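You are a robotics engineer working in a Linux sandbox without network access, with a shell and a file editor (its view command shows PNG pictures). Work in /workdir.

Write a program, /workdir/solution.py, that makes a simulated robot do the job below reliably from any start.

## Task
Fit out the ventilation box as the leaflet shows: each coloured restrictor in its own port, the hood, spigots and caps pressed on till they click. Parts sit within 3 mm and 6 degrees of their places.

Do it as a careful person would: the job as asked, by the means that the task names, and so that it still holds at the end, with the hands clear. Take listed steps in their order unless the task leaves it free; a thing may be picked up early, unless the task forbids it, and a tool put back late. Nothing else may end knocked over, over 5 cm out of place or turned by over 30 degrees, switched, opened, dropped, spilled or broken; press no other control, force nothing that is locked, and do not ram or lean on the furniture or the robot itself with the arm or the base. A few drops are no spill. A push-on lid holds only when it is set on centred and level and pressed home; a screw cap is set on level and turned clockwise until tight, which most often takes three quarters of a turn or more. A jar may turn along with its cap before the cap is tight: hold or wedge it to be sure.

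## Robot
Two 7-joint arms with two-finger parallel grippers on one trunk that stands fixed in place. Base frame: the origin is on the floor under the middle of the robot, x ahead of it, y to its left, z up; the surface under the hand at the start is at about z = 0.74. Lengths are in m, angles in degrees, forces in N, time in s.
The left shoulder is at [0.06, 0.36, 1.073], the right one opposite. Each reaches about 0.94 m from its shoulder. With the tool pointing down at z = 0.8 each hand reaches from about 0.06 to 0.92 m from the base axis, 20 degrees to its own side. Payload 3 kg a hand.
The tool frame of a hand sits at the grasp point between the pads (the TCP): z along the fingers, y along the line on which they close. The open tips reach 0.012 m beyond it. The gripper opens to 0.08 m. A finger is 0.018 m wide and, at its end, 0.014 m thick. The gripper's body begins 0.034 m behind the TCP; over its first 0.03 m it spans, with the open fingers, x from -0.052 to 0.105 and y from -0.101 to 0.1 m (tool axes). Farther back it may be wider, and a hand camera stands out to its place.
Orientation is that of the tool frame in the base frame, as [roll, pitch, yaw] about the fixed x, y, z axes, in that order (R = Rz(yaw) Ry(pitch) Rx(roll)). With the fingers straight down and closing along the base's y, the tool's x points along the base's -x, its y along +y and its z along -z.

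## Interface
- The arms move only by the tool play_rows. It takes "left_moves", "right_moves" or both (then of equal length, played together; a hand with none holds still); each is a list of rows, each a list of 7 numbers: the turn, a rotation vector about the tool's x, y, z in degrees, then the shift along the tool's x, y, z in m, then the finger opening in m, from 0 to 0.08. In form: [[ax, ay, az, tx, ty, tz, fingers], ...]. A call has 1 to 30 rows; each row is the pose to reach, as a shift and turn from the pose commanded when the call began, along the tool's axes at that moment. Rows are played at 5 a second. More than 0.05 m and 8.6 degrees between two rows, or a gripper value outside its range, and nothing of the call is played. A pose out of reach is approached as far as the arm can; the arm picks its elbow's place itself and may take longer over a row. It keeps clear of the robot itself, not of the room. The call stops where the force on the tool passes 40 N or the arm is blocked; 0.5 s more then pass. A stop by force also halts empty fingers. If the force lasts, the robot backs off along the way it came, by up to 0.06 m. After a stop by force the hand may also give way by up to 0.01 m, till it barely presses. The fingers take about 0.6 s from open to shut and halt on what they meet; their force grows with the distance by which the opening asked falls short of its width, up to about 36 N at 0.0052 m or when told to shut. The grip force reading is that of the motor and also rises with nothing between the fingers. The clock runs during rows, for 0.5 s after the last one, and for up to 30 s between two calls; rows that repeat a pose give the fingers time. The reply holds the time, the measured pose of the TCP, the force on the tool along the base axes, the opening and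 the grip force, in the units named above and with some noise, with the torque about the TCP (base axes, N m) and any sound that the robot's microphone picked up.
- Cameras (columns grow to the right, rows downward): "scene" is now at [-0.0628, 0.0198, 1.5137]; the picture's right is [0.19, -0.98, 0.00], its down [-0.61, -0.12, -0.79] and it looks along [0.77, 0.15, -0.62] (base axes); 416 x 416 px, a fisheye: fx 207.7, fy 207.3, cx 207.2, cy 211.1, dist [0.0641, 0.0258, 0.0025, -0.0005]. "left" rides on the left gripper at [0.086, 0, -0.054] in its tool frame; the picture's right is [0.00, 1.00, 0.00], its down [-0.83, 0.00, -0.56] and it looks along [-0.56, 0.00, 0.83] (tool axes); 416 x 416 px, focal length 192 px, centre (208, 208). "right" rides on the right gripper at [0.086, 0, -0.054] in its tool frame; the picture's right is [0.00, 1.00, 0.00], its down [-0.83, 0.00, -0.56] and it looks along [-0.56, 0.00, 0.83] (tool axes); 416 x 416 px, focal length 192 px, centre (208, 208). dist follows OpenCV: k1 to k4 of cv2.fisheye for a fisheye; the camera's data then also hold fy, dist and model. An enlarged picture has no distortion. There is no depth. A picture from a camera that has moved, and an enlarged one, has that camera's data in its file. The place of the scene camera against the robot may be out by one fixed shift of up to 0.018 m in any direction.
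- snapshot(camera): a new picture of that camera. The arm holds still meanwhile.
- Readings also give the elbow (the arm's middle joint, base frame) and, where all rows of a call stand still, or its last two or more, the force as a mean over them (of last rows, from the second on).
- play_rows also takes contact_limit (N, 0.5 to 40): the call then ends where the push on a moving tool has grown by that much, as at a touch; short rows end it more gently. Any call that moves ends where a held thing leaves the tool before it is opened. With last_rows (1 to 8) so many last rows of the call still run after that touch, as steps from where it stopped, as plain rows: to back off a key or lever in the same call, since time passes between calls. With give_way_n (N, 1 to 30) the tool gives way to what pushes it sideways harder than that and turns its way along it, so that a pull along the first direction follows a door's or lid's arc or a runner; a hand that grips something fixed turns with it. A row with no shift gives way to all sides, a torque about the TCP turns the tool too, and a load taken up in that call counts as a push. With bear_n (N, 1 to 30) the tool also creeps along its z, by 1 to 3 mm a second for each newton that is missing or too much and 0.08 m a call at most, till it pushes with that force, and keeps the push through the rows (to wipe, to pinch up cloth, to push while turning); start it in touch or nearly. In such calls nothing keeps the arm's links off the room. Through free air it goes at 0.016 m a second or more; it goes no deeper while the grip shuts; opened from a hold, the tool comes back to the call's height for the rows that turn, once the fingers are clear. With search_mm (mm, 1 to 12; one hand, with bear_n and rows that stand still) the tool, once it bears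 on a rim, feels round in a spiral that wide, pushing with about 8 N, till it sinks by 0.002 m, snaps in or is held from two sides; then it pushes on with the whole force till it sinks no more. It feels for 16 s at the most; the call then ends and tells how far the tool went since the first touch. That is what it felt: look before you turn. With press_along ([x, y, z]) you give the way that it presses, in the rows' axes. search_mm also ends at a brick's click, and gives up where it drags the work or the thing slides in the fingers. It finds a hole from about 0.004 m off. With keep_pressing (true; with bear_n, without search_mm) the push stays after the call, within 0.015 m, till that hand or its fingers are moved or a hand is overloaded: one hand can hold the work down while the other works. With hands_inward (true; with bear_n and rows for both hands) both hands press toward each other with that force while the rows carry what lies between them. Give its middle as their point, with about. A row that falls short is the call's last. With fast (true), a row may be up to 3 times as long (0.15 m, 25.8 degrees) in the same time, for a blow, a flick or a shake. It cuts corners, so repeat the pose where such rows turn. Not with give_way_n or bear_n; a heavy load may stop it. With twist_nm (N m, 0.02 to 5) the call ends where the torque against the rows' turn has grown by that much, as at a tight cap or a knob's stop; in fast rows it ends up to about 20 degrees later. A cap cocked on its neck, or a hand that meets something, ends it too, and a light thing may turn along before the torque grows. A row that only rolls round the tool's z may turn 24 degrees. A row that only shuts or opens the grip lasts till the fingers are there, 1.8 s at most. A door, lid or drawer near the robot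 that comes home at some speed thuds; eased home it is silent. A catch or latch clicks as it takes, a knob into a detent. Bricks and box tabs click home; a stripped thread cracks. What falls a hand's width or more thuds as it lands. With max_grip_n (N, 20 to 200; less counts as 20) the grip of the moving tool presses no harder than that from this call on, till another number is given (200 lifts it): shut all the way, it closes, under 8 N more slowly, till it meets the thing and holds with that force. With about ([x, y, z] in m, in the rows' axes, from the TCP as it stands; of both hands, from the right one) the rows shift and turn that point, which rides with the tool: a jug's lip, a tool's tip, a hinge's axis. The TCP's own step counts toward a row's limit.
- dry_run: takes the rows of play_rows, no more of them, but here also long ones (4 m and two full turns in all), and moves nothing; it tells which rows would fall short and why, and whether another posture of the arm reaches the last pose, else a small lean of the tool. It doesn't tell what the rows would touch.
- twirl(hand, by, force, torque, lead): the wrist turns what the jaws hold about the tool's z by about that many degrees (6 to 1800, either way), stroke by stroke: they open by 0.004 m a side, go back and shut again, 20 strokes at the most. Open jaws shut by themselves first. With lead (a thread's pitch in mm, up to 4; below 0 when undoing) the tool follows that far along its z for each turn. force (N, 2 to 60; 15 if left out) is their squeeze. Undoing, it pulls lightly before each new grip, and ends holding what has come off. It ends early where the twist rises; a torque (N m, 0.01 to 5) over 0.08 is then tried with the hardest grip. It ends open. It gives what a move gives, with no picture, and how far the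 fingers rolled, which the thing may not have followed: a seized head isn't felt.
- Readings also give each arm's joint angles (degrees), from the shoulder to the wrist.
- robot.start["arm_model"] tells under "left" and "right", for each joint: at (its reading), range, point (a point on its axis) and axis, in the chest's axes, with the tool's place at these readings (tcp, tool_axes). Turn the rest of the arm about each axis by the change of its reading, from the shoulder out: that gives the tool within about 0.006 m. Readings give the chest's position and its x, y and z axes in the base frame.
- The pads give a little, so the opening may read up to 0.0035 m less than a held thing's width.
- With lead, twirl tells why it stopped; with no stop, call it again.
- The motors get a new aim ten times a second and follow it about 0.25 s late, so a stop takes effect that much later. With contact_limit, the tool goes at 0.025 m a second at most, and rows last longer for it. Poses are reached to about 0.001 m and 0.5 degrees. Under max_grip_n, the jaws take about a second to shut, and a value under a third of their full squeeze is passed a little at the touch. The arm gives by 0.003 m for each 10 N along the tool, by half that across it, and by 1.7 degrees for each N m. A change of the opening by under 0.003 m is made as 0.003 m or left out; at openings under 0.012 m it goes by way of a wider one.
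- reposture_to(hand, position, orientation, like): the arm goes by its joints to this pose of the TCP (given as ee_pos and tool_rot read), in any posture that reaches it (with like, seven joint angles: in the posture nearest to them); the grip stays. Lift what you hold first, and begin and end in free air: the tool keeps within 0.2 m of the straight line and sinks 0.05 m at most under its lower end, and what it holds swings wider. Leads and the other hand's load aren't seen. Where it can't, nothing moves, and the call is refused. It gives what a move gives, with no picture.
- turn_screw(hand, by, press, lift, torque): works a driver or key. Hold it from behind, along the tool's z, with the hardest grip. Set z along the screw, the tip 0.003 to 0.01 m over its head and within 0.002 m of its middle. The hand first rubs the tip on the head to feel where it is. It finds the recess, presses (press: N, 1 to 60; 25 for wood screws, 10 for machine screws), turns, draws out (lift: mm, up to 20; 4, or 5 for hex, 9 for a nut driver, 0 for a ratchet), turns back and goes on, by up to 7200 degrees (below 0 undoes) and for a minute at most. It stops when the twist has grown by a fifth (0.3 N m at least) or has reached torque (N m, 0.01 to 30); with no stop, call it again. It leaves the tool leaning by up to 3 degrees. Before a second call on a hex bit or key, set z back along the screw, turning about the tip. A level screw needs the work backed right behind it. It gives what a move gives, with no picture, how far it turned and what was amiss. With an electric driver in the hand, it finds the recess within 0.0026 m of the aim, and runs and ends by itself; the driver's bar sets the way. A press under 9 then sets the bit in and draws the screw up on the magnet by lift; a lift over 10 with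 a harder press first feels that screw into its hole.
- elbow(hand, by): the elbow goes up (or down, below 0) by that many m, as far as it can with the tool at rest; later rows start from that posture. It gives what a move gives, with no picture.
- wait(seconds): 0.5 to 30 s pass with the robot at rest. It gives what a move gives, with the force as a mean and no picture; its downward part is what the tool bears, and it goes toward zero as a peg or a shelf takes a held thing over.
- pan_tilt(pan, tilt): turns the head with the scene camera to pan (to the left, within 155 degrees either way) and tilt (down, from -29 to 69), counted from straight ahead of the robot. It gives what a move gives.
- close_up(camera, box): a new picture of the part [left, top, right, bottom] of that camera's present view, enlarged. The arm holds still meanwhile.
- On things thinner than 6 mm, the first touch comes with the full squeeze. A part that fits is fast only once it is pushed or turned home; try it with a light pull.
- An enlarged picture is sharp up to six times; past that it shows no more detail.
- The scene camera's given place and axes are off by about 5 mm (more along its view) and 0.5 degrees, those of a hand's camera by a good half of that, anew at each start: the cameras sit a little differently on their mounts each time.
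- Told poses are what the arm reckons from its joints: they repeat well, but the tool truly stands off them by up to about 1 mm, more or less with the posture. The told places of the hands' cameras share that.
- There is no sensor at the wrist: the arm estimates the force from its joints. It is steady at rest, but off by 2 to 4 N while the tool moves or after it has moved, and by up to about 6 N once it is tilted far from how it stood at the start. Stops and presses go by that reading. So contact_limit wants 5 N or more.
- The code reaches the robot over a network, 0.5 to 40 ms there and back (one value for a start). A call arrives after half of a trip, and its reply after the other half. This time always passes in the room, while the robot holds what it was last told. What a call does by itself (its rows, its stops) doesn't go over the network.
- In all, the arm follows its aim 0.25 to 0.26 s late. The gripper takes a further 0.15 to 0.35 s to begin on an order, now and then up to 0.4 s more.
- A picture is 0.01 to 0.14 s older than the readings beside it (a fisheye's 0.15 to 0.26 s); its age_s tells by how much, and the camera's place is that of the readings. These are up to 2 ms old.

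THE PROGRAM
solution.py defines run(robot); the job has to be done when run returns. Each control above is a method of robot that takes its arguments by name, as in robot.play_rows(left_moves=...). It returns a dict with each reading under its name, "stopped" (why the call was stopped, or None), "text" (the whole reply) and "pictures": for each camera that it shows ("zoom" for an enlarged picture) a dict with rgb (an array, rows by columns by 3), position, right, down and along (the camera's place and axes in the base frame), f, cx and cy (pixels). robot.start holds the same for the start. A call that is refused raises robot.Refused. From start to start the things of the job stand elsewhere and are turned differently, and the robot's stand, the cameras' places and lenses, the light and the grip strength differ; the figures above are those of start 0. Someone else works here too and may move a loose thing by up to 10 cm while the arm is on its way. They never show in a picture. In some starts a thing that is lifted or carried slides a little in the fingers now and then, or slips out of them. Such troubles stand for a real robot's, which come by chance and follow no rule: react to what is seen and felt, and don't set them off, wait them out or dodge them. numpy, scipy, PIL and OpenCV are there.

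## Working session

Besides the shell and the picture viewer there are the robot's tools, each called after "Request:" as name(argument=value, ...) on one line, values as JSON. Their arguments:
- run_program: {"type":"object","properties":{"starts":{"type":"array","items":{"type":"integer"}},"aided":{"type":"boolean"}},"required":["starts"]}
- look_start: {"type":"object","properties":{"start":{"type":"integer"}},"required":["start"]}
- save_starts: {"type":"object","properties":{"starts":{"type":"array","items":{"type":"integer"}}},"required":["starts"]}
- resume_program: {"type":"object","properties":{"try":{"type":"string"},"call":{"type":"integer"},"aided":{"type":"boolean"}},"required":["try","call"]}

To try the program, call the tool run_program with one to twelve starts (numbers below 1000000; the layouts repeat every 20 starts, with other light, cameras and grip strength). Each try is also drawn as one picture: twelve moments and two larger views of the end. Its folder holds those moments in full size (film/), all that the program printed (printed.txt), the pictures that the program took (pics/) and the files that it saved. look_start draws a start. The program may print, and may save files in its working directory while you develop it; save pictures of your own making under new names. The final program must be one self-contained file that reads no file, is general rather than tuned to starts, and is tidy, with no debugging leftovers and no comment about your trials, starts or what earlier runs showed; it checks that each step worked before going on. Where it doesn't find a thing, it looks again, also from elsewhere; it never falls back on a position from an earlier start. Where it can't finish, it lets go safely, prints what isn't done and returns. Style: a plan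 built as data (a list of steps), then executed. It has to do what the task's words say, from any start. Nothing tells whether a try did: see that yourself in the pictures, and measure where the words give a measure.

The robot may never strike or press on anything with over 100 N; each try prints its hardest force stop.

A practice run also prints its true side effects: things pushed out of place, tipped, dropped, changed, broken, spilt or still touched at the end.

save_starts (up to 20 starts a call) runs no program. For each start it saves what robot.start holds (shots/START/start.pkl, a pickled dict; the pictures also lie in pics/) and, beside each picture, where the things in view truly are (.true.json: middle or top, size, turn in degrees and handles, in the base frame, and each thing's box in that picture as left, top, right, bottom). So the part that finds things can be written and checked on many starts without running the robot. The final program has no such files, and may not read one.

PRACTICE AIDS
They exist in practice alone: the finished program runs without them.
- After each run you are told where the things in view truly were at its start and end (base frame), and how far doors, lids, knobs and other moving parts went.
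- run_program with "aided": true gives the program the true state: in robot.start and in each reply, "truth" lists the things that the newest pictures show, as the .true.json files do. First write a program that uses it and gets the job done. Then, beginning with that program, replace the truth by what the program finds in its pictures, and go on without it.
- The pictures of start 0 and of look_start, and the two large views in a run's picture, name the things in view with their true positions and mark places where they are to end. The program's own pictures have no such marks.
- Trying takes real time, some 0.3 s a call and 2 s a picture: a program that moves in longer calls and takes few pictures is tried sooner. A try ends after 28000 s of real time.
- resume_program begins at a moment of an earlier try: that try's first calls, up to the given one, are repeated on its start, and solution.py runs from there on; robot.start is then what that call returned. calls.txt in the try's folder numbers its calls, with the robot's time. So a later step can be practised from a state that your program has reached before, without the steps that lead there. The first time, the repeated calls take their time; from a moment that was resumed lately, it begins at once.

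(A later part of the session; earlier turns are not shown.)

```bash
cd /workdir && wc -l src/*.py && cat src/b_things.py src/g_job.py
```

```text
  155 src/a_geometry.py
  129 src/b_things.py
  280 src/c_vision.py
  269 src/d_finding.py
  156 src/e_hands.py
  116 src/f_planning.py
  479 src/g_job.py
  113 src/z_debug.py
 1697 total


# ---------------------------------------------------------------- the things of the job

TABLE, BOARD, DECK = 0.740, 0.749, 0.829        # heights of the table, the board, the housing's top
COLLAR, BORE = 0.009, 0.021                     # height and inner radius of a port's collar

# The housing's frame lies in its top face, with x pointing away from the filter slot.
SLOT = -0.107
PORTS = {"lounge": (-0.035, 0.044), "spare 1": (0.050, 0.044), "bed 1": (0.135, 0.044),
         "study": (-0.035, -0.044), "bed 2": (0.050, -0.044), "spare 2": (0.135, -0.044)}
CASE = block((-0.145, 0.175), (-0.095, 0.095), (BOARD - DECK, 0))
INLET = block((-0.175, -0.145), (-0.062, 0.062), (BOARD - DECK, -0.008))
RIM = ring(BORE, 0.024, 0, COLLAR, sides=16)
RIM_HULL = lathe((0.024, 0), (0.024, COLLAR), sides=16)
DISCS = [circle(0.018, 0.0002) + (x, y, 0) for x, y in PORTS.values()]
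LABELS = [rectangle((x - 0.02275, x + 0.02275), np.sign(y) * 0.084 + np.array([-0.0067, 0.0067]))
          for x, y in PORTS.values()]
TOP = rectangle((-0.145, 0.175), (-0.095, 0.095))

# The board's frame lies in the middle of its top, with x pointing away from the robot.
BOARD_HALF = np.array([0.265, 0.428])
PLATE = block(*np.outer(BOARD_HALF, (-1, 1)), (TABLE - BOARD, 0))
BENCH = block((-0.31, 0.30), (-0.54, 0.54), (-0.04, TABLE - BOARD))
PEGS = [block((x - 0.013, x + 0.013), (0.241, 0.281), (0, 0.013)) for x in (-0.119, -0.009)]    # the filter's stand
LEAFLET = Solid(rectangle((0.064, 0.220), (-0.428, 0.008)), rectangle((0.207, 0.220), (-0.428, 0.008), 0.272))


@dataclass(eq=False)
class Kind:
    """A kind of part and how it is handled. Its frame lies in the middle of its underside."""
    name: str
    colour: str
    count: int
    solids: list
    grip: float                 # height of the TCP over the underside
    width: float                # opening read while it is held
    span: float                 # opening with which the fingers come and go
    seat: float = 0.0           # height of the underside over the housing's top when it is in place
    mouth: float = COLLAR       # that height where it first meets its place
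    drop: float = 0.0           # how far it falls into place by itself once it is let go
    aside: float = 0.0          # distance of the TCP from the axis
    bore: float = 0.0           # radius within which one can look through it
    tips: float = 0.0           # opening with which the fingertips push it home
    pushes: tuple = (10, 10)    # the forces with which they do so, one after the other
    rolls: tuple = (0,)         # sideways leans of the tool with which it may be lifted out of a corner
    keyed: bool = False         # it has to lie along or across the housing
    snaps: bool = False

    def __post_init__(self):
        self.hull = Solid(*(solid.corners for solid in self.solids))
        self.bulk = [self.hull] if len(self.solids) > 2 else self.solids
        self.size = np.ptp(self.hull.corners, axis=0)
        self.round = abs(self.size[0] - self.size[1]) < 0.001
        self.barred = self.round and self.keyed     # only a bar across its hole shows how it is turned
        self.travel = self.mouth - self.seat - self.drop     # how far the hand brings it into its place
        skin = np.vstack([solid.skin(0.003) for solid in self.solids])
        self.skin = skin[norm(skin[:, :2], axis=1) >= self.bore]


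def bar(width, length, height, chamfer):
    outer, inner = (np.outer((width / 2 - c, length / 2 - c), (-1, 1)) for c in (0, chamfer))
    return [Solid(rectangle(*inner, 0), rectangle(*outer, chamfer / 2), rectangle(*outer, height - chamfer),
                  rectangle(*inner, height))]


def restrictor(colour, count, hole):
    solids = ring(hole, 0.01986, 0, 0.0048) + [block((-hole, hole), (-0.0024, 0.0024), (0, 0.0055)),
                                               lathe((0.006, 0.0045), (0.006, 0.021), (0.005, 0.022), sides=16)]
    return Kind(colour + " restrictor", colour, count, solids, grip=0.0235, width=0.0108, span=0.028,
                drop=0.002, rolls=(0, -15, 15), keyed=True)


FILTER = Kind("filter", "white", 1, bar(0.012, 0.140, 0.072, 0.0012), grip=0.070, width=0.0115, span=0.030,
              seat=-0.056, mouth=0.0, drop=0.003, keyed=True)
HOOD = Kind("hood", "orange", 1, bar(0.0258, 0.1556, 0.0212, 0.0005), grip=0.018, width=0.0256, span=0.044,
            mouth=0.016, pushes=(36, 44), rolls=(0, -15, 15), keyed=True, snaps=True)
GREEN = restrictor("green", 1, 0.0159)
YELLOW = restrictor("yellow", 2, 0.0122)
RED = restrictor("red", 1, 0.0088)
SPIGOT = Kind("spigot", "black", 4,
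              [lathe((0.0288, 0), (0.0288, 0.0131)),
               lathe((0.0239, 0.0125), (0.0243, 0.0306), (0.0243, 0.0386), (0.0239, 0.0484), (0.0225, 0.050))],
              grip=0.041, width=0.0475, span=0.064, bore=0.021, tips=0.034, pushes=(36, 44), snaps=True)
SEAL = Kind("seal", "blue", 4, ring(0.0251, 0.02933, 0.0005, 0.011), grip=0.018, width=0.005, span=0.018,
            seat=0.0125, mouth=0.050, drop=0.0335, aside=0.026, tips=0.053, pushes=(20, 28, 35))
CAP = Kind("cap", "white", 2, [lathe((0.0290, 0), (0.0291, 0.0136), (0.0269, 0.016))], grip=0.018, width=0.0565,
           span=0.070, pushes=(36, 44), snaps=True)
KINDS = [FILTER, HOOD, GREEN, YELLOW, RED, SPIGOT, SEAL, CAP]

Step = namedtuple("Step", "kind place")
PLACES = {"slot": (SLOT, 0.0), **PORTS}
ROOMS = {"lounge": GREEN, "bed 1": YELLOW, "bed 2": YELLOW, "study": RED}
STEPS = [Step(FILTER, "slot"),
         Step(HOOD, "slot"),
         *(Step(kind, room) for room, kind in ROOMS.items()),
         *(Step(SPIGOT, room) for room in ROOMS),
         *(Step(SEAL, room) for room in ROOMS),
         Step(CAP, "spare 1"),
         Step(CAP, "spare 2")]


def seat_of(step):
    """Where the part of a step belongs, in the housing's frame."""
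    return shift(*PLACES[step.place], step.kind.seat)


@lru_cache(maxsize=None)
def gripper(opening):
    """The solids of a gripper in its tool frame: two fingers, then its body, camera and wrist."""
    fingers = []
    for side in (1, -1):
        inner = side * opening / 2
        fingers.append(Solid(rectangle((-0.009, 0.009), (inner, inner + side * 0.014), 0.012),
                             rectangle((-0.012, 0.012), (inner, inner + side * 0.028), -0.034)))
    return fingers + [
        Solid(rectangle((-0.021, 0.021), (-0.101, 0.101), -0.034),
              rectangle((-0.029, 0.029), (-0.104, 0.104), -0.062),
              rectangle((-0.029, 0.029), (-0.100, 0.100), -0.110)),
        block((-0.053, -0.025), (-0.019, 0.019), (-0.086, -0.046)),
        block((0.076, 0.114), (-0.015, 0.015), (-0.100, -0.049)),
        block((-0.035, 0.035), (-0.092, 0.092), (-0.160, -0.110)),
        lathe((0.057, -0.110), (0.057, -0.270), sides=12)]


@lru_cache(maxsize=None)
def gripper_skin(opening):
    spacings = 0.003, 0.003, 0.008, 0.008, 0.008, 0.016, 0.016
    return np.vstack([solid.skin(spacing) for solid, spacing in zip(gripper(opening), spacings)])


# ---------------------------------------------------------------- the job

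ATTEMPTS = 12
# Offsets along the tool's x and y at which a part is tried in its place; each row follows a new look.
PROBES = [[(0, 0)],
          [(0, 0), (0.0015, 0), (-0.0015, 0)],
          [(0, 0.0015), (0, -0.0015), (0.003, 0), (-0.003, 0)]]


class Job:
    def __init__(self, robot):
        self.hands = [Hand(robot, "left"), Hand(robot, "right")]
        self.scene = Scene()
        self.busy = self.hands[0]       # the hand that was last sent somewhere

    # ------------------------------------------------------------ getting about

    def go(self, hand, goal):
        self.busy = hand
        for other in self.hands:
            if other is not hand:
                self.park(other)
        for corner in Planner(self.scene).way(hand, goal):
            hand.move(corner)

    def park(self, hand):
        if norm((hand.pose - hand.rest)[:3, 3]) > 0.02:
            for corner in Planner(self.scene).way(hand, hand.rest):
                hand.move(corner)
            if hand.askew and hand.held is None:
                hand.raise_elbow()

    # ------------------------------------------------------------ looking round

    def survey(self):
        """Find the housing and the board, calibrate the cameras on the housing, and find the parts."""
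        scene, views = self.scene, []
        for x, spread in ((0.42, 0.0), (0.64, 0.0), (0.53, 0.08), (0.72, 0.06)):
            for hand, y in zip(self.hands, (0.33, -0.22)):
                hand.move(shift(x, y + hand.sign * spread, 1.06) @ turn(y=10) @ DOWN)
                views.append(hand.look())
                hand.camera.balance([view for view in views if view.camera is hand.camera])
            if len(views) >= 4:
                for view in views:
                    view.tints.clear()
                scene.housing = find_housing(views)
                scene.board = None if scene.housing is None else find_board(views, scene.housing)
                if scene.board is not None:
                    break
        else:
            raise Trouble("the housing and its board were not found")
        for hand in reversed(self.hands):
            views += self.calibrate(hand)
        board = find_board(views, scene.housing)
        scene.board = scene.board if board is None else board
        scene.discover(views)
        self.search(KINDS)

    def calibrate(self, hand):
        away = (self.scene.housing[:3, 3] - hand.shoulder) * (1, 1, 0)
        spot = at_height(shift(*hand.shoulder + unit(away) * min(norm(away), 0.75)), 1.0)
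        views = []
        for angle in (85, 0, -85, -40, 40):
            self.go(hand, spot @ turn(z=heading(away) + hand.sign * angle) @ DOWN)
            views.append(hand.look())
            housing = calibrate(hand.camera, views, self.scene.housing) if len(views) >= 3 else None
            if housing is not None:
                self.scene.housing = housing
                return views
        raise Trouble(f"the {hand.side} camera could not be calibrated")

    def vantages(self, near):
        """Poses of the hands from which to look over the board, those nearest to a point first."""
        spots = place(self.scene.board, lattice((-0.2, 0.2), (-0.42, 0.43), 0, 0.28)).reshape(-1, 3)
        for spot in [near, *sorted(spots, key=lambda spot: norm(spot - near))]:
            hand = min(self.hands, key=lambda hand: norm(spot - hand.shoulder))
            away = (spot - hand.shoulder) * (1, 1, 0)
            over = hand.shoulder + unit(away) * max(norm(away), 0.3)
            yield hand, hand.drawn_in(at_height(shift(*over), 1.04) @ turn(z=heading(away)) @ turn(y=10) @ DOWN)

    def search(self, kinds, near=None):
        """Look from one place after another until no part of these kinds is missing."""
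        for hand, pose in self.vantages(self.scene.board[:3, 3] if near is None else near):
            if not any(map(self.scene.missing, kinds)):
                return
            hand.opening = OPEN
            self.go(hand, pose)
            self.scene.discover([hand.look()])

    def find_housing_again(self, hand):
        """Look for the housing from high up, after it was not where it had been."""
        seated = [Body(step.kind.solids, seat_of(step)) for step in self.scene.done]
        views = []
        for angle in (0, 60, -60):
            spot = at_height(shift(*self.scene.housing[:3, 3]), HIGH)
            self.go(hand, hand.drawn_in(spot @ turn(z=hand.bearing(spot) + angle) @ DOWN))
            views.append(hand.look())
            housing = find_housing(views, seated)
            if housing is not None:
                self.scene.housing = housing
                return
        raise Trouble("the housing was not found")

    # ------------------------------------------------------------ taking parts

    def aim(self, step):
        """Where the part of a step is let go."""
        return self.scene.housing @ seat_of(step) @ shift(z=step.kind.drop)

    def choose(self, parts, target):
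        """The best way to take one of the parts and set it at the target, if there is a target."""
        planner, best = Planner(self.scene), Choice(np.inf, None, None, None)
        for hand in sorted(self.hands, key=lambda hand: hand is not self.busy):
            for part in parts:
                choice = planner.taking(hand, part, target, best.cost - 0.05)
                best = best if choice.grip is None else choice
        return best

    def relay(self, kind, target):
        """The best way to bring a part to its place by way of the board: its cost, the first grip and the hands."""
        first = self.choose(self.scene.stock(kind), None)
        if first.grip is None:
            return np.inf, first, []
        second = min(self.hands, key=lambda hand: norm(target[:3, 3] - hand.shoulder))
        planner, hands = Planner(self.scene), [first.hand, second]
        spots = itertools.islice(planner.free_spots(hands, kind, target[:3, 3], first.part), 1)
        more = min((planner.taking(second, Part(kind, spot @ turn(z=yaw)), target).cost
                    for spot in spots for yaw in (0, 90)), default=np.inf)
        return first.cost + more + (10 if kind is FILTER else 0.3), first, hands

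    def inspect(self, hand, part, grip):
        """Measure a part from where it is to be gripped, and from more sides if that leaves a doubt."""
        kind, over = part.kind, shift(z=0.10) @ part.pose @ grip
        stands = [over]
        if kind.barred:
            stands.insert(0, Planner(self.scene).overhead(hand, part.pose[:3, 3], over))
        first = len(stands)
        for height, angle in itertools.product((TRANSIT, HIGH), (70, -70)):
            spot = at_height(shift(*part.pose[:3, 3]), max(height, over[2, 3]))
            stands.append(spot @ turn(z=heading(-over[:, 0]) + angle) @ DOWN)
        views, found = [], Fit(part.pose, 0.0, 0.0)
        for number, stand in enumerate(map(hand.drawn_in, stands), 1):
            if number > first and Planner(self.scene).cost(hand, stand, kind.span) > 1:
                continue
            self.go(hand, stand)
            views.append(hand.look(place(part.pose, kind.hull.corners)))
            if number >= first:
                found = self.scene.measure(kind, part.pose, views, part)
                plain = slant(found.pose) < 3 and abs(found.pose[2, 3] - BOARD) < 0.003
                if found.support < 0.15 or (found.support > 0.7 and (plain or number > first)):
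                    break
        if found.support < (0.5 if kind.round else 0.65) or found.length < 0.06:
            self.scene.loose.remove(part)
            self.scene.discover([hand.look()])
            raise Trouble(f"the {kind.name} is not where it was")
        part.pose = found.pose
< truncated lines 298-310 >
...] if choice.grip is None else [part.pose @ choice.grip]
            raise
        self.scene.loose.remove(part)
        self.scene.handled.add(kind)
        hand.move(shift(z=0.03) @ hand.pose, 0.015)

    def grasp(self, hand, part, grip):
        kind = part.kind

        def above(height):
            return part.pose @ shift(z=height) @ grip

        clear = kind.size[2] - kind.grip + 0.020
        self.go(hand, above(clear))
        hand.settle(above(clear), 0.0008)
        if hand.feel(above(0)) > 0.003:
            hand.move(above(0.05))
            raise Trouble(f"the fingers met something on their way to the {kind.name}")
        hand.set_fingers(0.0)
        if abs(hand.width - kind.width) > 0.002:
            hand.set_fingers(kind.span)
            hand.move(above(0.05))
            raise Trouble(f"the fingers did not close on the {kind.name}")
        hand.held, hand.grip = kind, squared(kind, inv(part.pose) @ hand.pose)

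    def put_down(self, hand, hands, near):
        """Stand the held part on a free spot of the board that the hands reach."""
        goal = Planner(self.scene).standing(hand, hands, near)
        part = Part(hand.held, goal @ inv(hand.grip))
        self.go(hand, shift(z=0.05) @ goal)
        hand.feel(shift(z=0.008) @ goal)
        if not hand.stopped:
            hand.feel(shift(z=-0.004) @ goal)
        self.let_go(hand)
        self.scene.loose.append(part)

    def let_go(self, hand):
        kind, hand.held = hand.held, None
        hand.set_fingers(kind.span)
        hand.move(shift(z=0.035) @ hand.pose, 0.015)

    def fetch(self, step):
        """Get a part for the step into a hand that can set it in; by way of the board if that is better."""
        target = self.aim(step)
        self.search([step.kind], self.busy.pose[:3, 3])
        choice = self.choose(self.scene.stock(step.kind), target)
        if choice.cost > 2:
            cost, first, hands = self.relay(step.kind, target)
            if cost < choice.cost:
                self.take(first, None)
                self.put_down(first.hand, hands, target[:3, 3])
                choice = self.choose(self.scene.stock(step.kind), target)
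        if choice.grip is None:
            raise Trouble(f"no {step.kind.name} can be brought to its place")
        self.take(choice, target)
        return choice.hand

    # ------------------------------------------------------------ setting parts in

    def measure_grip(self, hand, view):
        """Measure how the held part sits in the fingers: as it was taken, or slid, swung or off its middle."""
        kind, pose = hand.held, hand.load().pose

        def measure(guess, freedom, **options):
            return fit(partial(part_edges, kind), guess, [view], freedom, about=inv(guess) @ hand.pose, **options)

        snug = 0.001, 0.001, 0.0004, 0.4, 0.4, 0.7
        best = measure(pose, snug, slide=0.004)
        if kind is HOOD and best.support < 0.97:
            other = measure(by_ends(kind, best.pose, [view]), snug, slide=0.002)
            best = other if other.support > best.support + 0.04 else best
        if best.support < 0.65 or norm((best.pose - pose)[:3, 3]) > 0.002:
            slid = measure(pose, (0.0005, 0.001, 0.005, 0.4, 1, 0.7))
            if slid.support > best.support - 0.03 and (pose - slid.pose)[2, 3] > 0.0015:
                best = slid
        if best.support < 0.65:
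            fits = [measure(pose, (0.003, 0.001, 0.004, 2, 20, 1), start=hand.pose @ turn(y=angle) @ inv(hand.grip))
                    for angle in range(-36, 37, 12)]
            other = max(fits, key=lambda found: found.support)
            best = other if other.support > best.support + 0.15 else best
        if best.support > 0.4:
            hand.grip = inv(best.pose) @ hand.pose

    def plan_placing(self, hand, step):
        """How the held part is best turned in its place. The last millimetres down are felt, not planned."""
        near = shift(z=0.003) @ self.aim(step)
        cost, goal = Planner(self.scene).placing(hand, step.kind, hand.grip, near, start=hand.pose)
        if cost == np.inf:
            raise Trouble(f"the {step.kind.name} cannot be set in as it is held")
        return inv(near) @ goal

    def look_past_load(self, hand):
        """A whole picture, in which the held part is measured and then counts as being in the way."""
        view = hand.look()
        self.measure_grip(hand, view)
        view.screens = [hand.load()]
        return view

    def line_up(self, hand, step):
        """Hold the part over its place and measure both. Returns the TCP's pose for letting it go."""
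        kind, scene = step.kind, self.scene
        for _ in range(3):
            self.go(hand, at_height(self.aim(step) @ self.plan_placing(hand, step) @ hand.grip, TRANSIT))
            if scene.track(self.look_past_load(hand), step.place) > 0.45:
                break
            self.find_housing_again(hand)
        else:
            raise Trouble("the housing could not be measured")
        spin, hover = self.plan_placing(hand, step), shift(z=kind.travel + 0.018)
        for _ in range(3):
            self.go(hand, hover @ self.aim(step) @ spin @ hand.grip)
            scene.track(self.look_past_load(hand), step.place, 0.001)
            self.measure_grip(hand, hand.look(place(hand.load().pose, kind.hull.corners)))
            goal = self.aim(step) @ spin @ hand.grip
            miss = step_of(inv(hover @ goal) @ hand.pose)
            if norm(miss[:3]) < 0.005 and np.degrees(norm(miss[3:])) < 5:
                break
        return goal

    def enters(self, hand, kind, goal):
        """Lower the held part, and press it home if it snaps and the grip allows. Returns whether it went in."""
        hand.snapped = False
        hand.settle(shift(z=kind.travel + 0.003) @ goal)
        hand.feel(shift(z=-0.003 * kind.snaps) @ goal)
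        if (hand.pose - goal)[2, 3] > min(0.005, kind.travel - 0.0005):
            return False
        return hand.press() if kind in (HOOD, SPIGOT) and norm(hand.grip[:2, 3]) < 0.012 else True

    def set_in(self, hand, step):
        """Bring the held part into its place and let it go; where it meets the rim, try a little aside."""
        kind = step.kind
        for probes in PROBES:
            goal = self.line_up(hand, step)
            for along, across in probes:
                aside = shift(*(goal @ (along, across, 0, 0))[:2])
                if self.enters(hand, kind, aside @ goal):
                    self.let_go(hand)
                    return
                hand.move(at_height(hand.pose, goal[2, 3] + kind.travel + 0.004), 0.015)
            hand.move(shift(z=kind.travel + 0.018) @ goal, 0.015)
        raise Trouble(f"the {kind.name} does not go into its place")

    def push_home(self, hand, step, force):
        """Push the part that lies at its place down with the fingertips. Returns how high over its seat it stays."""
        kind, planner = step.kind, Planner(self.scene)
        top = self.scene.housing @ seat_of(step) @ shift(z=kind.size[2])
        # Leaning fingers push with an edge of their tips.
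        poses = [top @ turn(z=angle) @ turn(y=lean) @ DOWN @ shift(0.009 * np.sign(lean), 0, -0.012)
                 for angle in range(0, 360, 10) for lean in (0, -14, 14)]
        pose = min(poses, key=lambda pose: planner.cost(hand, shift(z=0.003) @ pose, kind.tips) + slant(pose) / 12
                   + abs(hand.twist(pose) - hand.twist(hand.pose)) / 500)
        clear = shift(z=kind.mouth - kind.seat + 0.004)
        hand.set_fingers(kind.tips)
        self.go(hand, clear @ pose)
        hand.settle(clear @ pose, 0.0006)
        high = hand.feel(shift(z=-0.002) @ pose, 7 if kind.snaps else force) - 0.002
        if kind.snaps:
            hand.press(force)
        hand.move(shift(z=0.02) @ clear @ pose, 0.015)
        hand.set_fingers(kind.span)
        return high

    def sits(self, hand, step):
        """How clearly the part is seen to sit in its place, from 0 to 1."""
        kind, seat = step.kind, self.scene.housing @ seat_of(step)
        view = hand.look(place(seat, kind.hull.corners))
        found = fit(partial(part_edges, kind), seat, [view], (0.001, 0.001, 0.0004, 0.7, 0.7, 2),
                    self.scene.screens(), 0.003)
        miss = step_of(inv(seat) @ found.pose)
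        return found.support if norm(miss[:3]) < 0.003 and np.degrees(norm(miss[3:5])) < 4 else 0.0

    def is_home(self, hand, step):
        """Whether the part that was let go has snapped on or is seen in its place, after a push if need be."""
        kind = step.kind
        if hand.snapped if kind.snaps else self.sits(hand, step) > 0.75:
            return True
        for force in kind.pushes:
            high = self.push_home(hand, step, force)
            if hand.snapped if kind.snaps else abs(high) < 0.003 and self.sits(hand, step) > 0.5:
                return True
        return False

    def straighten_bar(self, hand, step):
        """Look at a restrictor in its port from right above, and turn it there until it lies along the housing."""
        kind, seat = step.kind, self.scene.housing @ seat_of(step)
        for tolerance in (3.5, 4.5, 4.5, 5.5, 6.5):
            self.go(hand, Planner(self.scene).overhead(hand, seat[:3, 3], hand.pose))
            found = along_bar(kind, seat, hand.look(place(seat, kind.hull.corners)))
            yaw = wrap(heading((inv(seat) @ found)[:, 0]), 180)
            if abs(yaw) < tolerance:
                return
            part = Part(kind, seat @ turn(z=yaw))
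            grip = Planner(self.scene).taking(hand, part, seat).grip
            if grip is None:
                break
            self.grasp(hand, part, grip)
            hand.move(seat @ hand.grip)
            self.let_go(hand)
        raise Trouble(f"the {kind.name} does not lie along the housing")

    # ------------------------------------------------------------ bringing the housing within reach

    def overreach(self, housing):
        """By how much the farthest place of the housing is beyond the hands' comfortable reach."""
        return max(min(hand.stretch(at_height(housing @ shift(*spot), TRANSIT) @ DOWN) for hand in self.hands)
                   for spot in PLACES.values()) - REACH + 0.003

    def plan_slide(self):
        """The slide that brings the housing within reach; a short one if that nearly does."""
        scene = self.scene
        fixed = place(scene.board, np.vstack([solid.skin(0.01) for solid in (LEAFLET, *PEGS)]))

        def cost(slide):
            length = norm(slide[:2, 3])
            return (1000 * max(0, self.overreach(slide @ scene.housing) + 0.003) + 50 * length + 17 * (length > 0.043)
                    + np.exp(-scene.clearance(fixed, slide) / 0.003) + 2 * len(scene.in_the_way(slide)))

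        return min((shift(*spot) for spot in lattice((-0.16, 0.02), (-0.06, 0.061), 0, 0.004).reshape(-1, 3)), key=cost)

    def drag(self, slide):
        """Slide the housing by a pair of its collars."""
        scene, planner, span = self.scene, Planner(self.scene), 0.074
        holds = [(hand, shift(x, 0, 0.014) @ turn(z=yaw) @ DOWN)
                 for hand in self.hands for x in sorted({x for x, _ in PORTS.values()}) for yaw in (0, 180)]
        costs = [planner.cost(hand, shift(z=0.012) @ scene.housing @ hold, span) + 10 * abs(hold[0, 3])
                 for hand, hold in holds]
        if min(costs) == np.inf:
            raise Trouble("no collar is within reach")
        hand, hold = holds[np.argmin(costs)]
        hand.opening = span
        self.go(hand, at_height(scene.housing @ hold, TRANSIT))
        if scene.track(hand.look(), "study") < 0.45:
            self.find_housing_again(hand)
            raise Trouble("the housing is not where it was")
        self.go(hand, shift(z=0.012) @ scene.housing @ hold)
        if hand.feel(scene.housing @ hold) > 0.003:
            raise Trouble("the fingers do not go into the ports")
        hand.set_fingers(0.0)
        before = hand.pose
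        try:
            hand.move(slide @ hand.pose, 0.004)
        finally:
            scene.housing = at_height(hand.pose @ inv(before) @ scene.housing, DECK)
            hand.set_fingers(span)
            hand.move(at_height(hand.pose, TRANSIT), 0.02)
        if scene.track(hand.look(), "study") < 0.45:
            self.find_housing_again(hand)

    def bring_nearer(self):
        """If a place on the housing is out of reach, clear a way for the housing and slide it nearer."""
        scene = self.scene
        if self.overreach(scene.housing) > 0:
            scene.slide = self.plan_slide()
            goal = scene.slide @ scene.housing
            for part in scene.in_the_way(scene.slide):
                choice = self.choose([part], None)
                if choice.grip is not None:
                    self.take(choice, None)
                    self.put_down(choice.hand, [choice.hand], part.pose[:3, 3])
            self.drag(scene.slide)
            if self.overreach(scene.housing) > self.overreach(goal) + 0.01:
                raise Trouble("the housing did not follow the hand")
        scene.slide = np.eye(4)

    # ------------------------------------------------------------ the steps

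    def attempt(self, name, action):
        """Try an action until it works, each time with empty hands. Returns whether it did."""
        for _ in range(ATTEMPTS):
            try:
                if self.busy.held:
                    self.put_down(self.busy, [self.busy], self.busy.pose[:3, 3])
                if self.busy.askew and self.scene.board is not None:
                    self.park(self.busy)
                action()
                return True
            except Trouble as trouble:
                print(f"{name}: {trouble}")
        return False

    def carry_out(self, step):
        hand = self.fetch(step)
        self.set_in(hand, step)
        try:
            if not self.is_home(hand, step):
                raise Trouble(f"the {step.kind.name} does not sit in its place")
            if step.kind.barred:
                self.straighten_bar(hand, step)
        except Trouble:
            if hand.held is None:
                self.scene.loose.append(Part(step.kind, self.scene.housing @ seat_of(step)))
            raise
        self.scene.done.append(step)

    def withdraw(self):
        for hand in sorted(self.hands, key=lambda hand: hand is not self.busy):
            self.park(hand)


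def run(robot):
    job = Job(robot)
    plan = [("find the things", job.survey),
            ("bring the housing within reach", job.bring_nearer),
            *((f"{step.kind.name} at {step.place}", partial(job.carry_out, step)) for step in STEPS)]
    while plan and job.attempt(*plan[0]):
        del plan[0]
    if job.scene.board is not None:
        job.attempt("take the hands away", job.withdraw)
    print("Not done: " + ", ".join(name for name, _ in plan) if plan else "The ventilation box is fitted out.")
```

```bash
cd /workdir && cat src/f_planning.py src/e_hands.py
```

```text
# ---------------------------------------------------------------- choosing grips and ways

TRANSIT, HIGH = 0.94, 1.06      # heights of the TCP on its way: over the housing, and over the leaflet too
Choice = namedtuple("Choice", "cost hand part grip")


def grips_of(kind, rolls):
    """Poses of the TCP in a part's frame in which the part can be held, each with its cost, the plainest first."""
    angles, offsets = (range(0, 360, 10), [0]) if kind.round else ((90, 270), (0, -0.025, 0.025, -0.05, 0.05))
    grips = [(abs(lean) / 12 + abs(roll) / 6 + abs(offset) / 0.03,
              turn(z=angle) @ shift(offset, kind.aside, kind.grip + abs(lean) / 10000 + abs(roll) * kind.span / 120)
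              @ turn(x=roll) @ turn(y=lean) @ DOWN)
             for angle in angles for offset in offsets for lean in (0, -14, 14, -26, 26, -38, 38) for roll in rolls]
    return sorted(grips, key=lambda grip: grip[0])


def squared(kind, grip):
    """What becomes of a grip when the closing fingers tip the part to lie square between them."""
    tip, tcp = np.cross(grip[:3, 1], unit(grip[:3, 1] * (1, 1, 0))), shift(*grip[:3, 3])
    return tcp @ nudge([0, 0, -norm(tip) * kind.size[0] / 2, *tip]) @ inv(tcp) @ grip


def alike(kind, pose):
    """The poses in which a part fills the same place."""
    return [pose @ turn(z=angle) for angle in range(0, 360, 180 if kind.keyed else 10)]


class Planner:
    """Weighs poses of the hands in a scene that stands still."""

    def __init__(self, scene):
        self.scene = scene
        self.known = {}

    def cost(self, hand, pose, opening, but=None):
        """How awkward a pose is; infinite if it is out of reach or the gripper would touch something."""
        if not all(hand.reaches(at_height(pose, z)) for z in np.linspace(pose[2, 3], TRANSIT, 4)):
            return np.inf
        key = (pose.round(5) + 0.0).tobytes(), opening
            gaps = self.scene.gaps(place(pose, gripper_skin(opening)), but)
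            self.known[key] = np.exp(-gaps / 0.004).sum() if gaps.min() > 0.001 else np.inf
        across, stretch = max(0, -hand.sign * hand.bearing(pose)), hand.stretch(pose)
        return (self.known[key] + 0.2 * (hand.twist(pose) / TWIST) ** 4 + (across / 58) ** 10
                + 0.3 * max(stretch / REACH, NEAR / stretch) ** 20)

    def placing(self, hand, kind, grip, target, but=None, start=None):
        """The cost and the pose of the part with which the hand best sets it at the target."""
        def cost(pose):
            turning = 0 if start is None else abs(hand.twist(pose @ grip) - hand.twist(start))
            return self.cost(hand, pose @ grip, kind.span, but) + turning / 2000
        return min(((cost(pose), pose) for pose in alike(kind, target)), key=lambda pair: pair[0])

    def taking(self, hand, part, target, bound=np.inf):
        """The best way for a hand to take a part and set it at the target, if there is a target."""
        best = Choice(bound, hand, part, None)
        for cost, grip in grips_of(part.kind, part.kind.rolls if target is None else [0]):
            if cost >= best.cost:
                break
            pose = part.pose @ grip
            cost += self.cost(hand, pose, part.kind.span, part) + abs(hand.twist(pose) - hand.twist(hand.pose)) / 2000
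            cost += sum(1 + np.allclose(pose, failed, atol=0.45)
                        for failed in hand.failed if norm((pose - failed)[:3, 3]) < 0.03)
            if cost < best.cost:
                cost += 0 if target is None else self.placing(hand, part.kind, grip, target, part)[0]
                if cost < best.cost:
                    best = Choice(cost, hand, part, grip)
        return best

    def overhead(self, hand, point, like):
        """A pose that puts the hand's camera right over a point, turned about like another pose."""
        def cost(pose):
            return self.cost(hand, pose, hand.opening) + abs(hand.twist(pose) - hand.twist(like)) / 300
        stands = [shift(*point[:2], z) @ turn(z=yaw) @ DOWN @ shift(x=-MOUNT[0, 3])
                  for z in (TRANSIT, HIGH) for yaw in range(0, 360, 15)]
        return min(stands, key=cost) if min(map(cost, stands)) < np.inf else like

    def free_spots(self, hands, kind, near, but=None, margin=0.03):
        """Poses on the board with room for a part that all the hands reach, the nearest first."""
        spots = place(self.scene.board, lattice((-0.215, 0.22), (-0.38, 0.39), 0, 0.02)).reshape(-1, 3)
        spots = [shift(*spot) for spot in spots[norm(spots - near, axis=1).argsort()]]
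        room = circle(kind.size[1] / 2 + margin, 0.004, 16)
        room = np.vstack([room, room * (0.5, 0.5, 1), room + (0, 0, 0.05)])
        for spot in spots:
            if all(0.25 < hand.stretch(at_height(spot, TRANSIT) @ DOWN) < REACH - margin for hand in hands):
                points = place(spot, room)
                if min(*self.scene.gaps(points, but), self.scene.clearance(points, self.scene.slide)) > 0.003:
                    yield spot

    def standing(self, hand, hands, near):
        """The TCP's pose that stands the held part on a free spot, if it can be upright and where all hands reach."""
        kind = hand.held
        wishes = [(hands, hand.grip, 0.03), ([hand], hand.grip, 0.03), ([hand], hand.grip, 0.012),
                  ([hand], shift(z=kind.grip) @ DOWN, 0.012)]
        for reaching, grip, margin in wishes:
            for spot in itertools.islice(self.free_spots(reaching, kind, near, margin=margin), 80):
                for yaw in (0, 90, 30, 60, 120, 150) if kind.keyed else (0,):
                    cost, pose = self.placing(hand, kind, grip, spot @ turn(z=yaw), start=hand.pose)
                    if cost < 1.5:
                        return pose @ grip
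        raise Trouble(f"there is no room to put the {kind.name} down")

    def way(self, hand, goal):
        """The corners of a way to the goal that keeps clear of everything."""
        if norm((goal - hand.pose)[:2, 3]) < 0.015 and abs(hand.twist(goal) - hand.twist(hand.pose)) < 12:
            return [goal]
        skin = hand.skin(hand.opening)[::3]
        start, end = (at_height(pose, max(TRANSIT, pose[2, 3])) for pose in (hand.pose, goal))
        start, end = hand.drawn_in(start), hand.drawn_in(end)
        corners = [hand.pose, start, end, goal]
        if any(hand.stretch(pose) < NEAR - 0.005 or self.scene.gaps(place(pose, skin)).min() < 0.012
               for pose in hand.line(start, end)):
            corners[2:2] = [hand.drawn_in(at_height(pose, max(HIGH, pose[2, 3]))) for pose in (start, end)]
        return [pose for last, pose in zip(corners, corners[1:]) if not np.allclose(last, pose, atol=0.002)] or [goal]


# ---------------------------------------------------------------- the hands

DOWN = turn(y=180)          # the tool pointing down, with its camera on the robot's side
MOUNT = shift(0.086, 0, -0.054) @ turn(y=-34) @ turn(z=90)      # the camera in the tool frame
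OPEN = 0.08
NEAR, REACH = 0.217, 0.708  # how near to the shoulder and how far from it the wrist is planned to be
TWIST = 150                 # how far the last joint is planned to turn from its middle


class Trouble(Exception):
    """Something went wrong that another attempt may mend."""


class Hand:
    def __init__(self, robot, side):
        self.robot, self.side = robot, side
        self.sign = 1 if side == "left" else -1
        self.shoulder = np.array(robot.start["chest position"]) + robot.start["arm_model"][side]["point"][1]
        self.rest = shift(0.45, self.sign * 0.62, 1.12) @ DOWN
        self.camera = Camera()
        self.opening = OPEN
        self.held = self.grip = None        # the kind of part in the fingers, and the TCP's pose in its frame
        self.snapped = False                # whether a snap was heard since this was last cleared
        self.failed = []                    # poses in which it was to take a part, in vain
        self.read(robot.start)

    def read(self, reply):
        self.pose = shift(*reply[self.side + "_ee_pos"])
        self.pose[:3, :3] = Rotation.from_euler("xyz", reply[self.side + "_tool_rot"], degrees=True).as_matrix()
        self.force = np.array(reply[self.side + "_ft_force"])
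        self.width = reply[self.side + "_grip_width"]
        self.askew = abs(reply[self.side + "_joint angles"][2]) > 50      # the elbow has swung far aside
        self.stopped = reply["stopped"]
        self.snapped |= "snap" in str(reply.get("heard"))

    def bearing(self, pose):
        return heading(pose[:3, 3] - self.shoulder)

    def twist(self, pose):
        """How far the last joint is from the middle of its range."""
        return wrap(self.sign * (heading(-pose[:, 0]) - self.bearing(pose)) + 45)

    def stretch(self, pose):
        """How far the wrist is from the shoulder."""
        x, y, z = place(inv(pose), self.shoulder)
        return np.hypot(np.hypot(x, y) - 0.088, z + 0.207)

    def reaches(self, pose):
        """Whether a pose is within reach; a hand that already holds its part may go closer to its limits."""
        slack = self.held is not None
        return (NEAR - 0.004 * slack < self.stretch(pose) < REACH + 0.007 * slack
                and abs(self.twist(pose)) < TWIST + 7 * slack)

    def drawn_in(self, pose):
        """The pose, moved towards the shoulder or away from it if it is out of reach."""
        outward = 0.005 * unit((pose[:3, 3] - self.shoulder) * (1, 1, 0))
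        while self.stretch(pose) > REACH:
            pose = shift(*-outward) @ pose
        while self.stretch(pose) < NEAR:
            pose = shift(*outward) @ pose
        return pose

    def load(self):
        """The held part as a body."""
        return Body(self.held.solids, self.pose @ inv(self.grip))

    def skin(self, opening):
        """Points on the gripper and what it holds, in the tool frame."""
        points = gripper_skin(round(opening, 3))
        return points if self.held is None else np.vstack([points, place(inv(self.grip), self.held.skin[::4])])

    def line(self, start, goal, pace=0.04):
        """Poses along a straight line, turning the way round that the wrist allows."""
        spin = self.sign * (self.twist(goal) - self.twist(start)) + self.bearing(goal) - self.bearing(start)
        travel = goal[:3, 3] - start[:3, 3]
        tilt = step_of(inv(turn(z=spin) @ start) @ goal)[3:]
        count = int(max(norm(travel) / pace, (abs(spin) + np.degrees(norm(tilt))) / 8)) + 1
        return [shift(*start[:3, 3] + share * travel) @ turn(z=share * spin) @ shift(*-start[:3, 3]) @ start
                @ nudge([0, 0, 0, *share * tilt]) for share in np.arange(1, count + 1) / count]

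    def play(self, poses, **options):
        steps = [step_of(inv(self.pose) @ pose) for pose in poses]
        rows = [[*np.degrees(step[3:]).tolist(), *step[:3].tolist(), self.opening] for step in steps]
        try:
            self.read(self.robot.play_rows(**{self.side + "_moves": rows}, **options))
        except self.robot.Refused as refusal:
            raise Trouble(f"a move was refused ({refusal})") from refusal
        if self.held is not None and self.width < self.held.width - 0.003:
            kind, self.held = self.held, None
            raise Trouble(f"the {kind.name} slipped out of the fingers")

    def move(self, goal, pace=0.04):
        poses = self.line(self.pose, goal, pace) + [goal]
        for first in range(0, len(poses), 20):
            leg = poses[first:first + 20]
            self.play(leg)
            if self.stopped:
                raise Trouble(f"the {self.side} hand was stopped: {self.stopped}")
            miss = step_of(inv(leg[-1]) @ self.pose)
            if norm(miss[:3]) > 0.008 or np.degrees(norm(miss[3:])) > 4:
                raise Trouble(f"the {self.side} hand fell short")

    def raise_elbow(self):
        """Take the posture with the elbow upright at the resting pose, if the arm finds a way there."""
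        with suppress(self.robot.Refused):
            self.read(self.robot.reposture_to(hand=self.side, position=self.rest[:3, 3].tolist(),
                                              orientation=[180, 0, 180], like=[-34, -15, 0, 125, 0, 70, -11]))

    def settle(self, goal, tolerance=0.0004):
        """Go to a pose nearby and correct what is left of the error."""
        self.move(goal, 0.015)
        for _ in range(4):
            miss = step_of(inv(self.pose) @ goal)
            if norm((goal - self.pose)[:2, 3]) < tolerance and np.degrees(norm(miss[3:])) < 0.5:
                return
            self.play([self.pose @ nudge(0.7 * miss)])

    def feel(self, goal, limit=6):
        """Go slowly down to a pose until something is touched. Returns how far above it the hand is."""
        pace = max(0.0025, norm((goal - self.pose)[:3, 3]) / 10)
        self.play(self.line(self.pose, goal, pace), contact_limit=limit)
        return (self.pose - goal)[2, 3]

    def set_fingers(self, opening):
        self.opening = opening
        self.play([self.pose] * 2)

    def press(self, most=36):
        """Push down in small steps, easing off any side load, until a snap is heard. Returns whether it was."""
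        rest, pushed = self.force, np.zeros(3)
        inward = unit((self.shoulder - self.pose[:3, 3]) * (1, 1, 0))
        while not self.snapped and self.force[2] < most - 2 and pushed[2] > -0.03:
            depth = np.clip((most - self.force[2]) * 0.0005, 0.001, 0.005)
            step = 0.00012 * (self.force - rest) * (1, 1, 0) + depth * (0.16 * inward - (0, 0, 1))
            self.play([shift(*share * step) @ self.pose for share in (0.5, 1, 1)])
            pushed += step
            if self.stopped:
                return self.snapped
        self.play([shift(*-share * pushed) @ self.pose for share in (0.5, 0.9)])
        return self.snapped

    def view_of(self, picture):
        return View(picture, self.camera, Body(gripper(round(self.width, 3))[:3], self.pose))

    def look(self, points=None):
        """A picture of the hand's camera, enlarged to the points if there are any."""
        if points is None:
            return self.view_of(self.robot.snapshot(camera=self.side)["pictures"][self.side])
        local = place(inv(self.pose @ MOUNT @ self.camera.error), points)
        pixels = 208 + 192 * local[:, :2] / local[:, 2:].clip(0.01)
        side = int(np.clip(1.1 * np.ptp(pixels, axis=0).max() + 30, 80, 416))
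        left, top = np.clip((pixels.min(0) + pixels.max(0) - side) / 2, 0, 416 - side).astype(int).tolist()
        reply = self.robot.close_up(camera=self.side, box=[left, top, left + side, top + side])
        return self.view_of(reply["pictures"]["zoom"])
```

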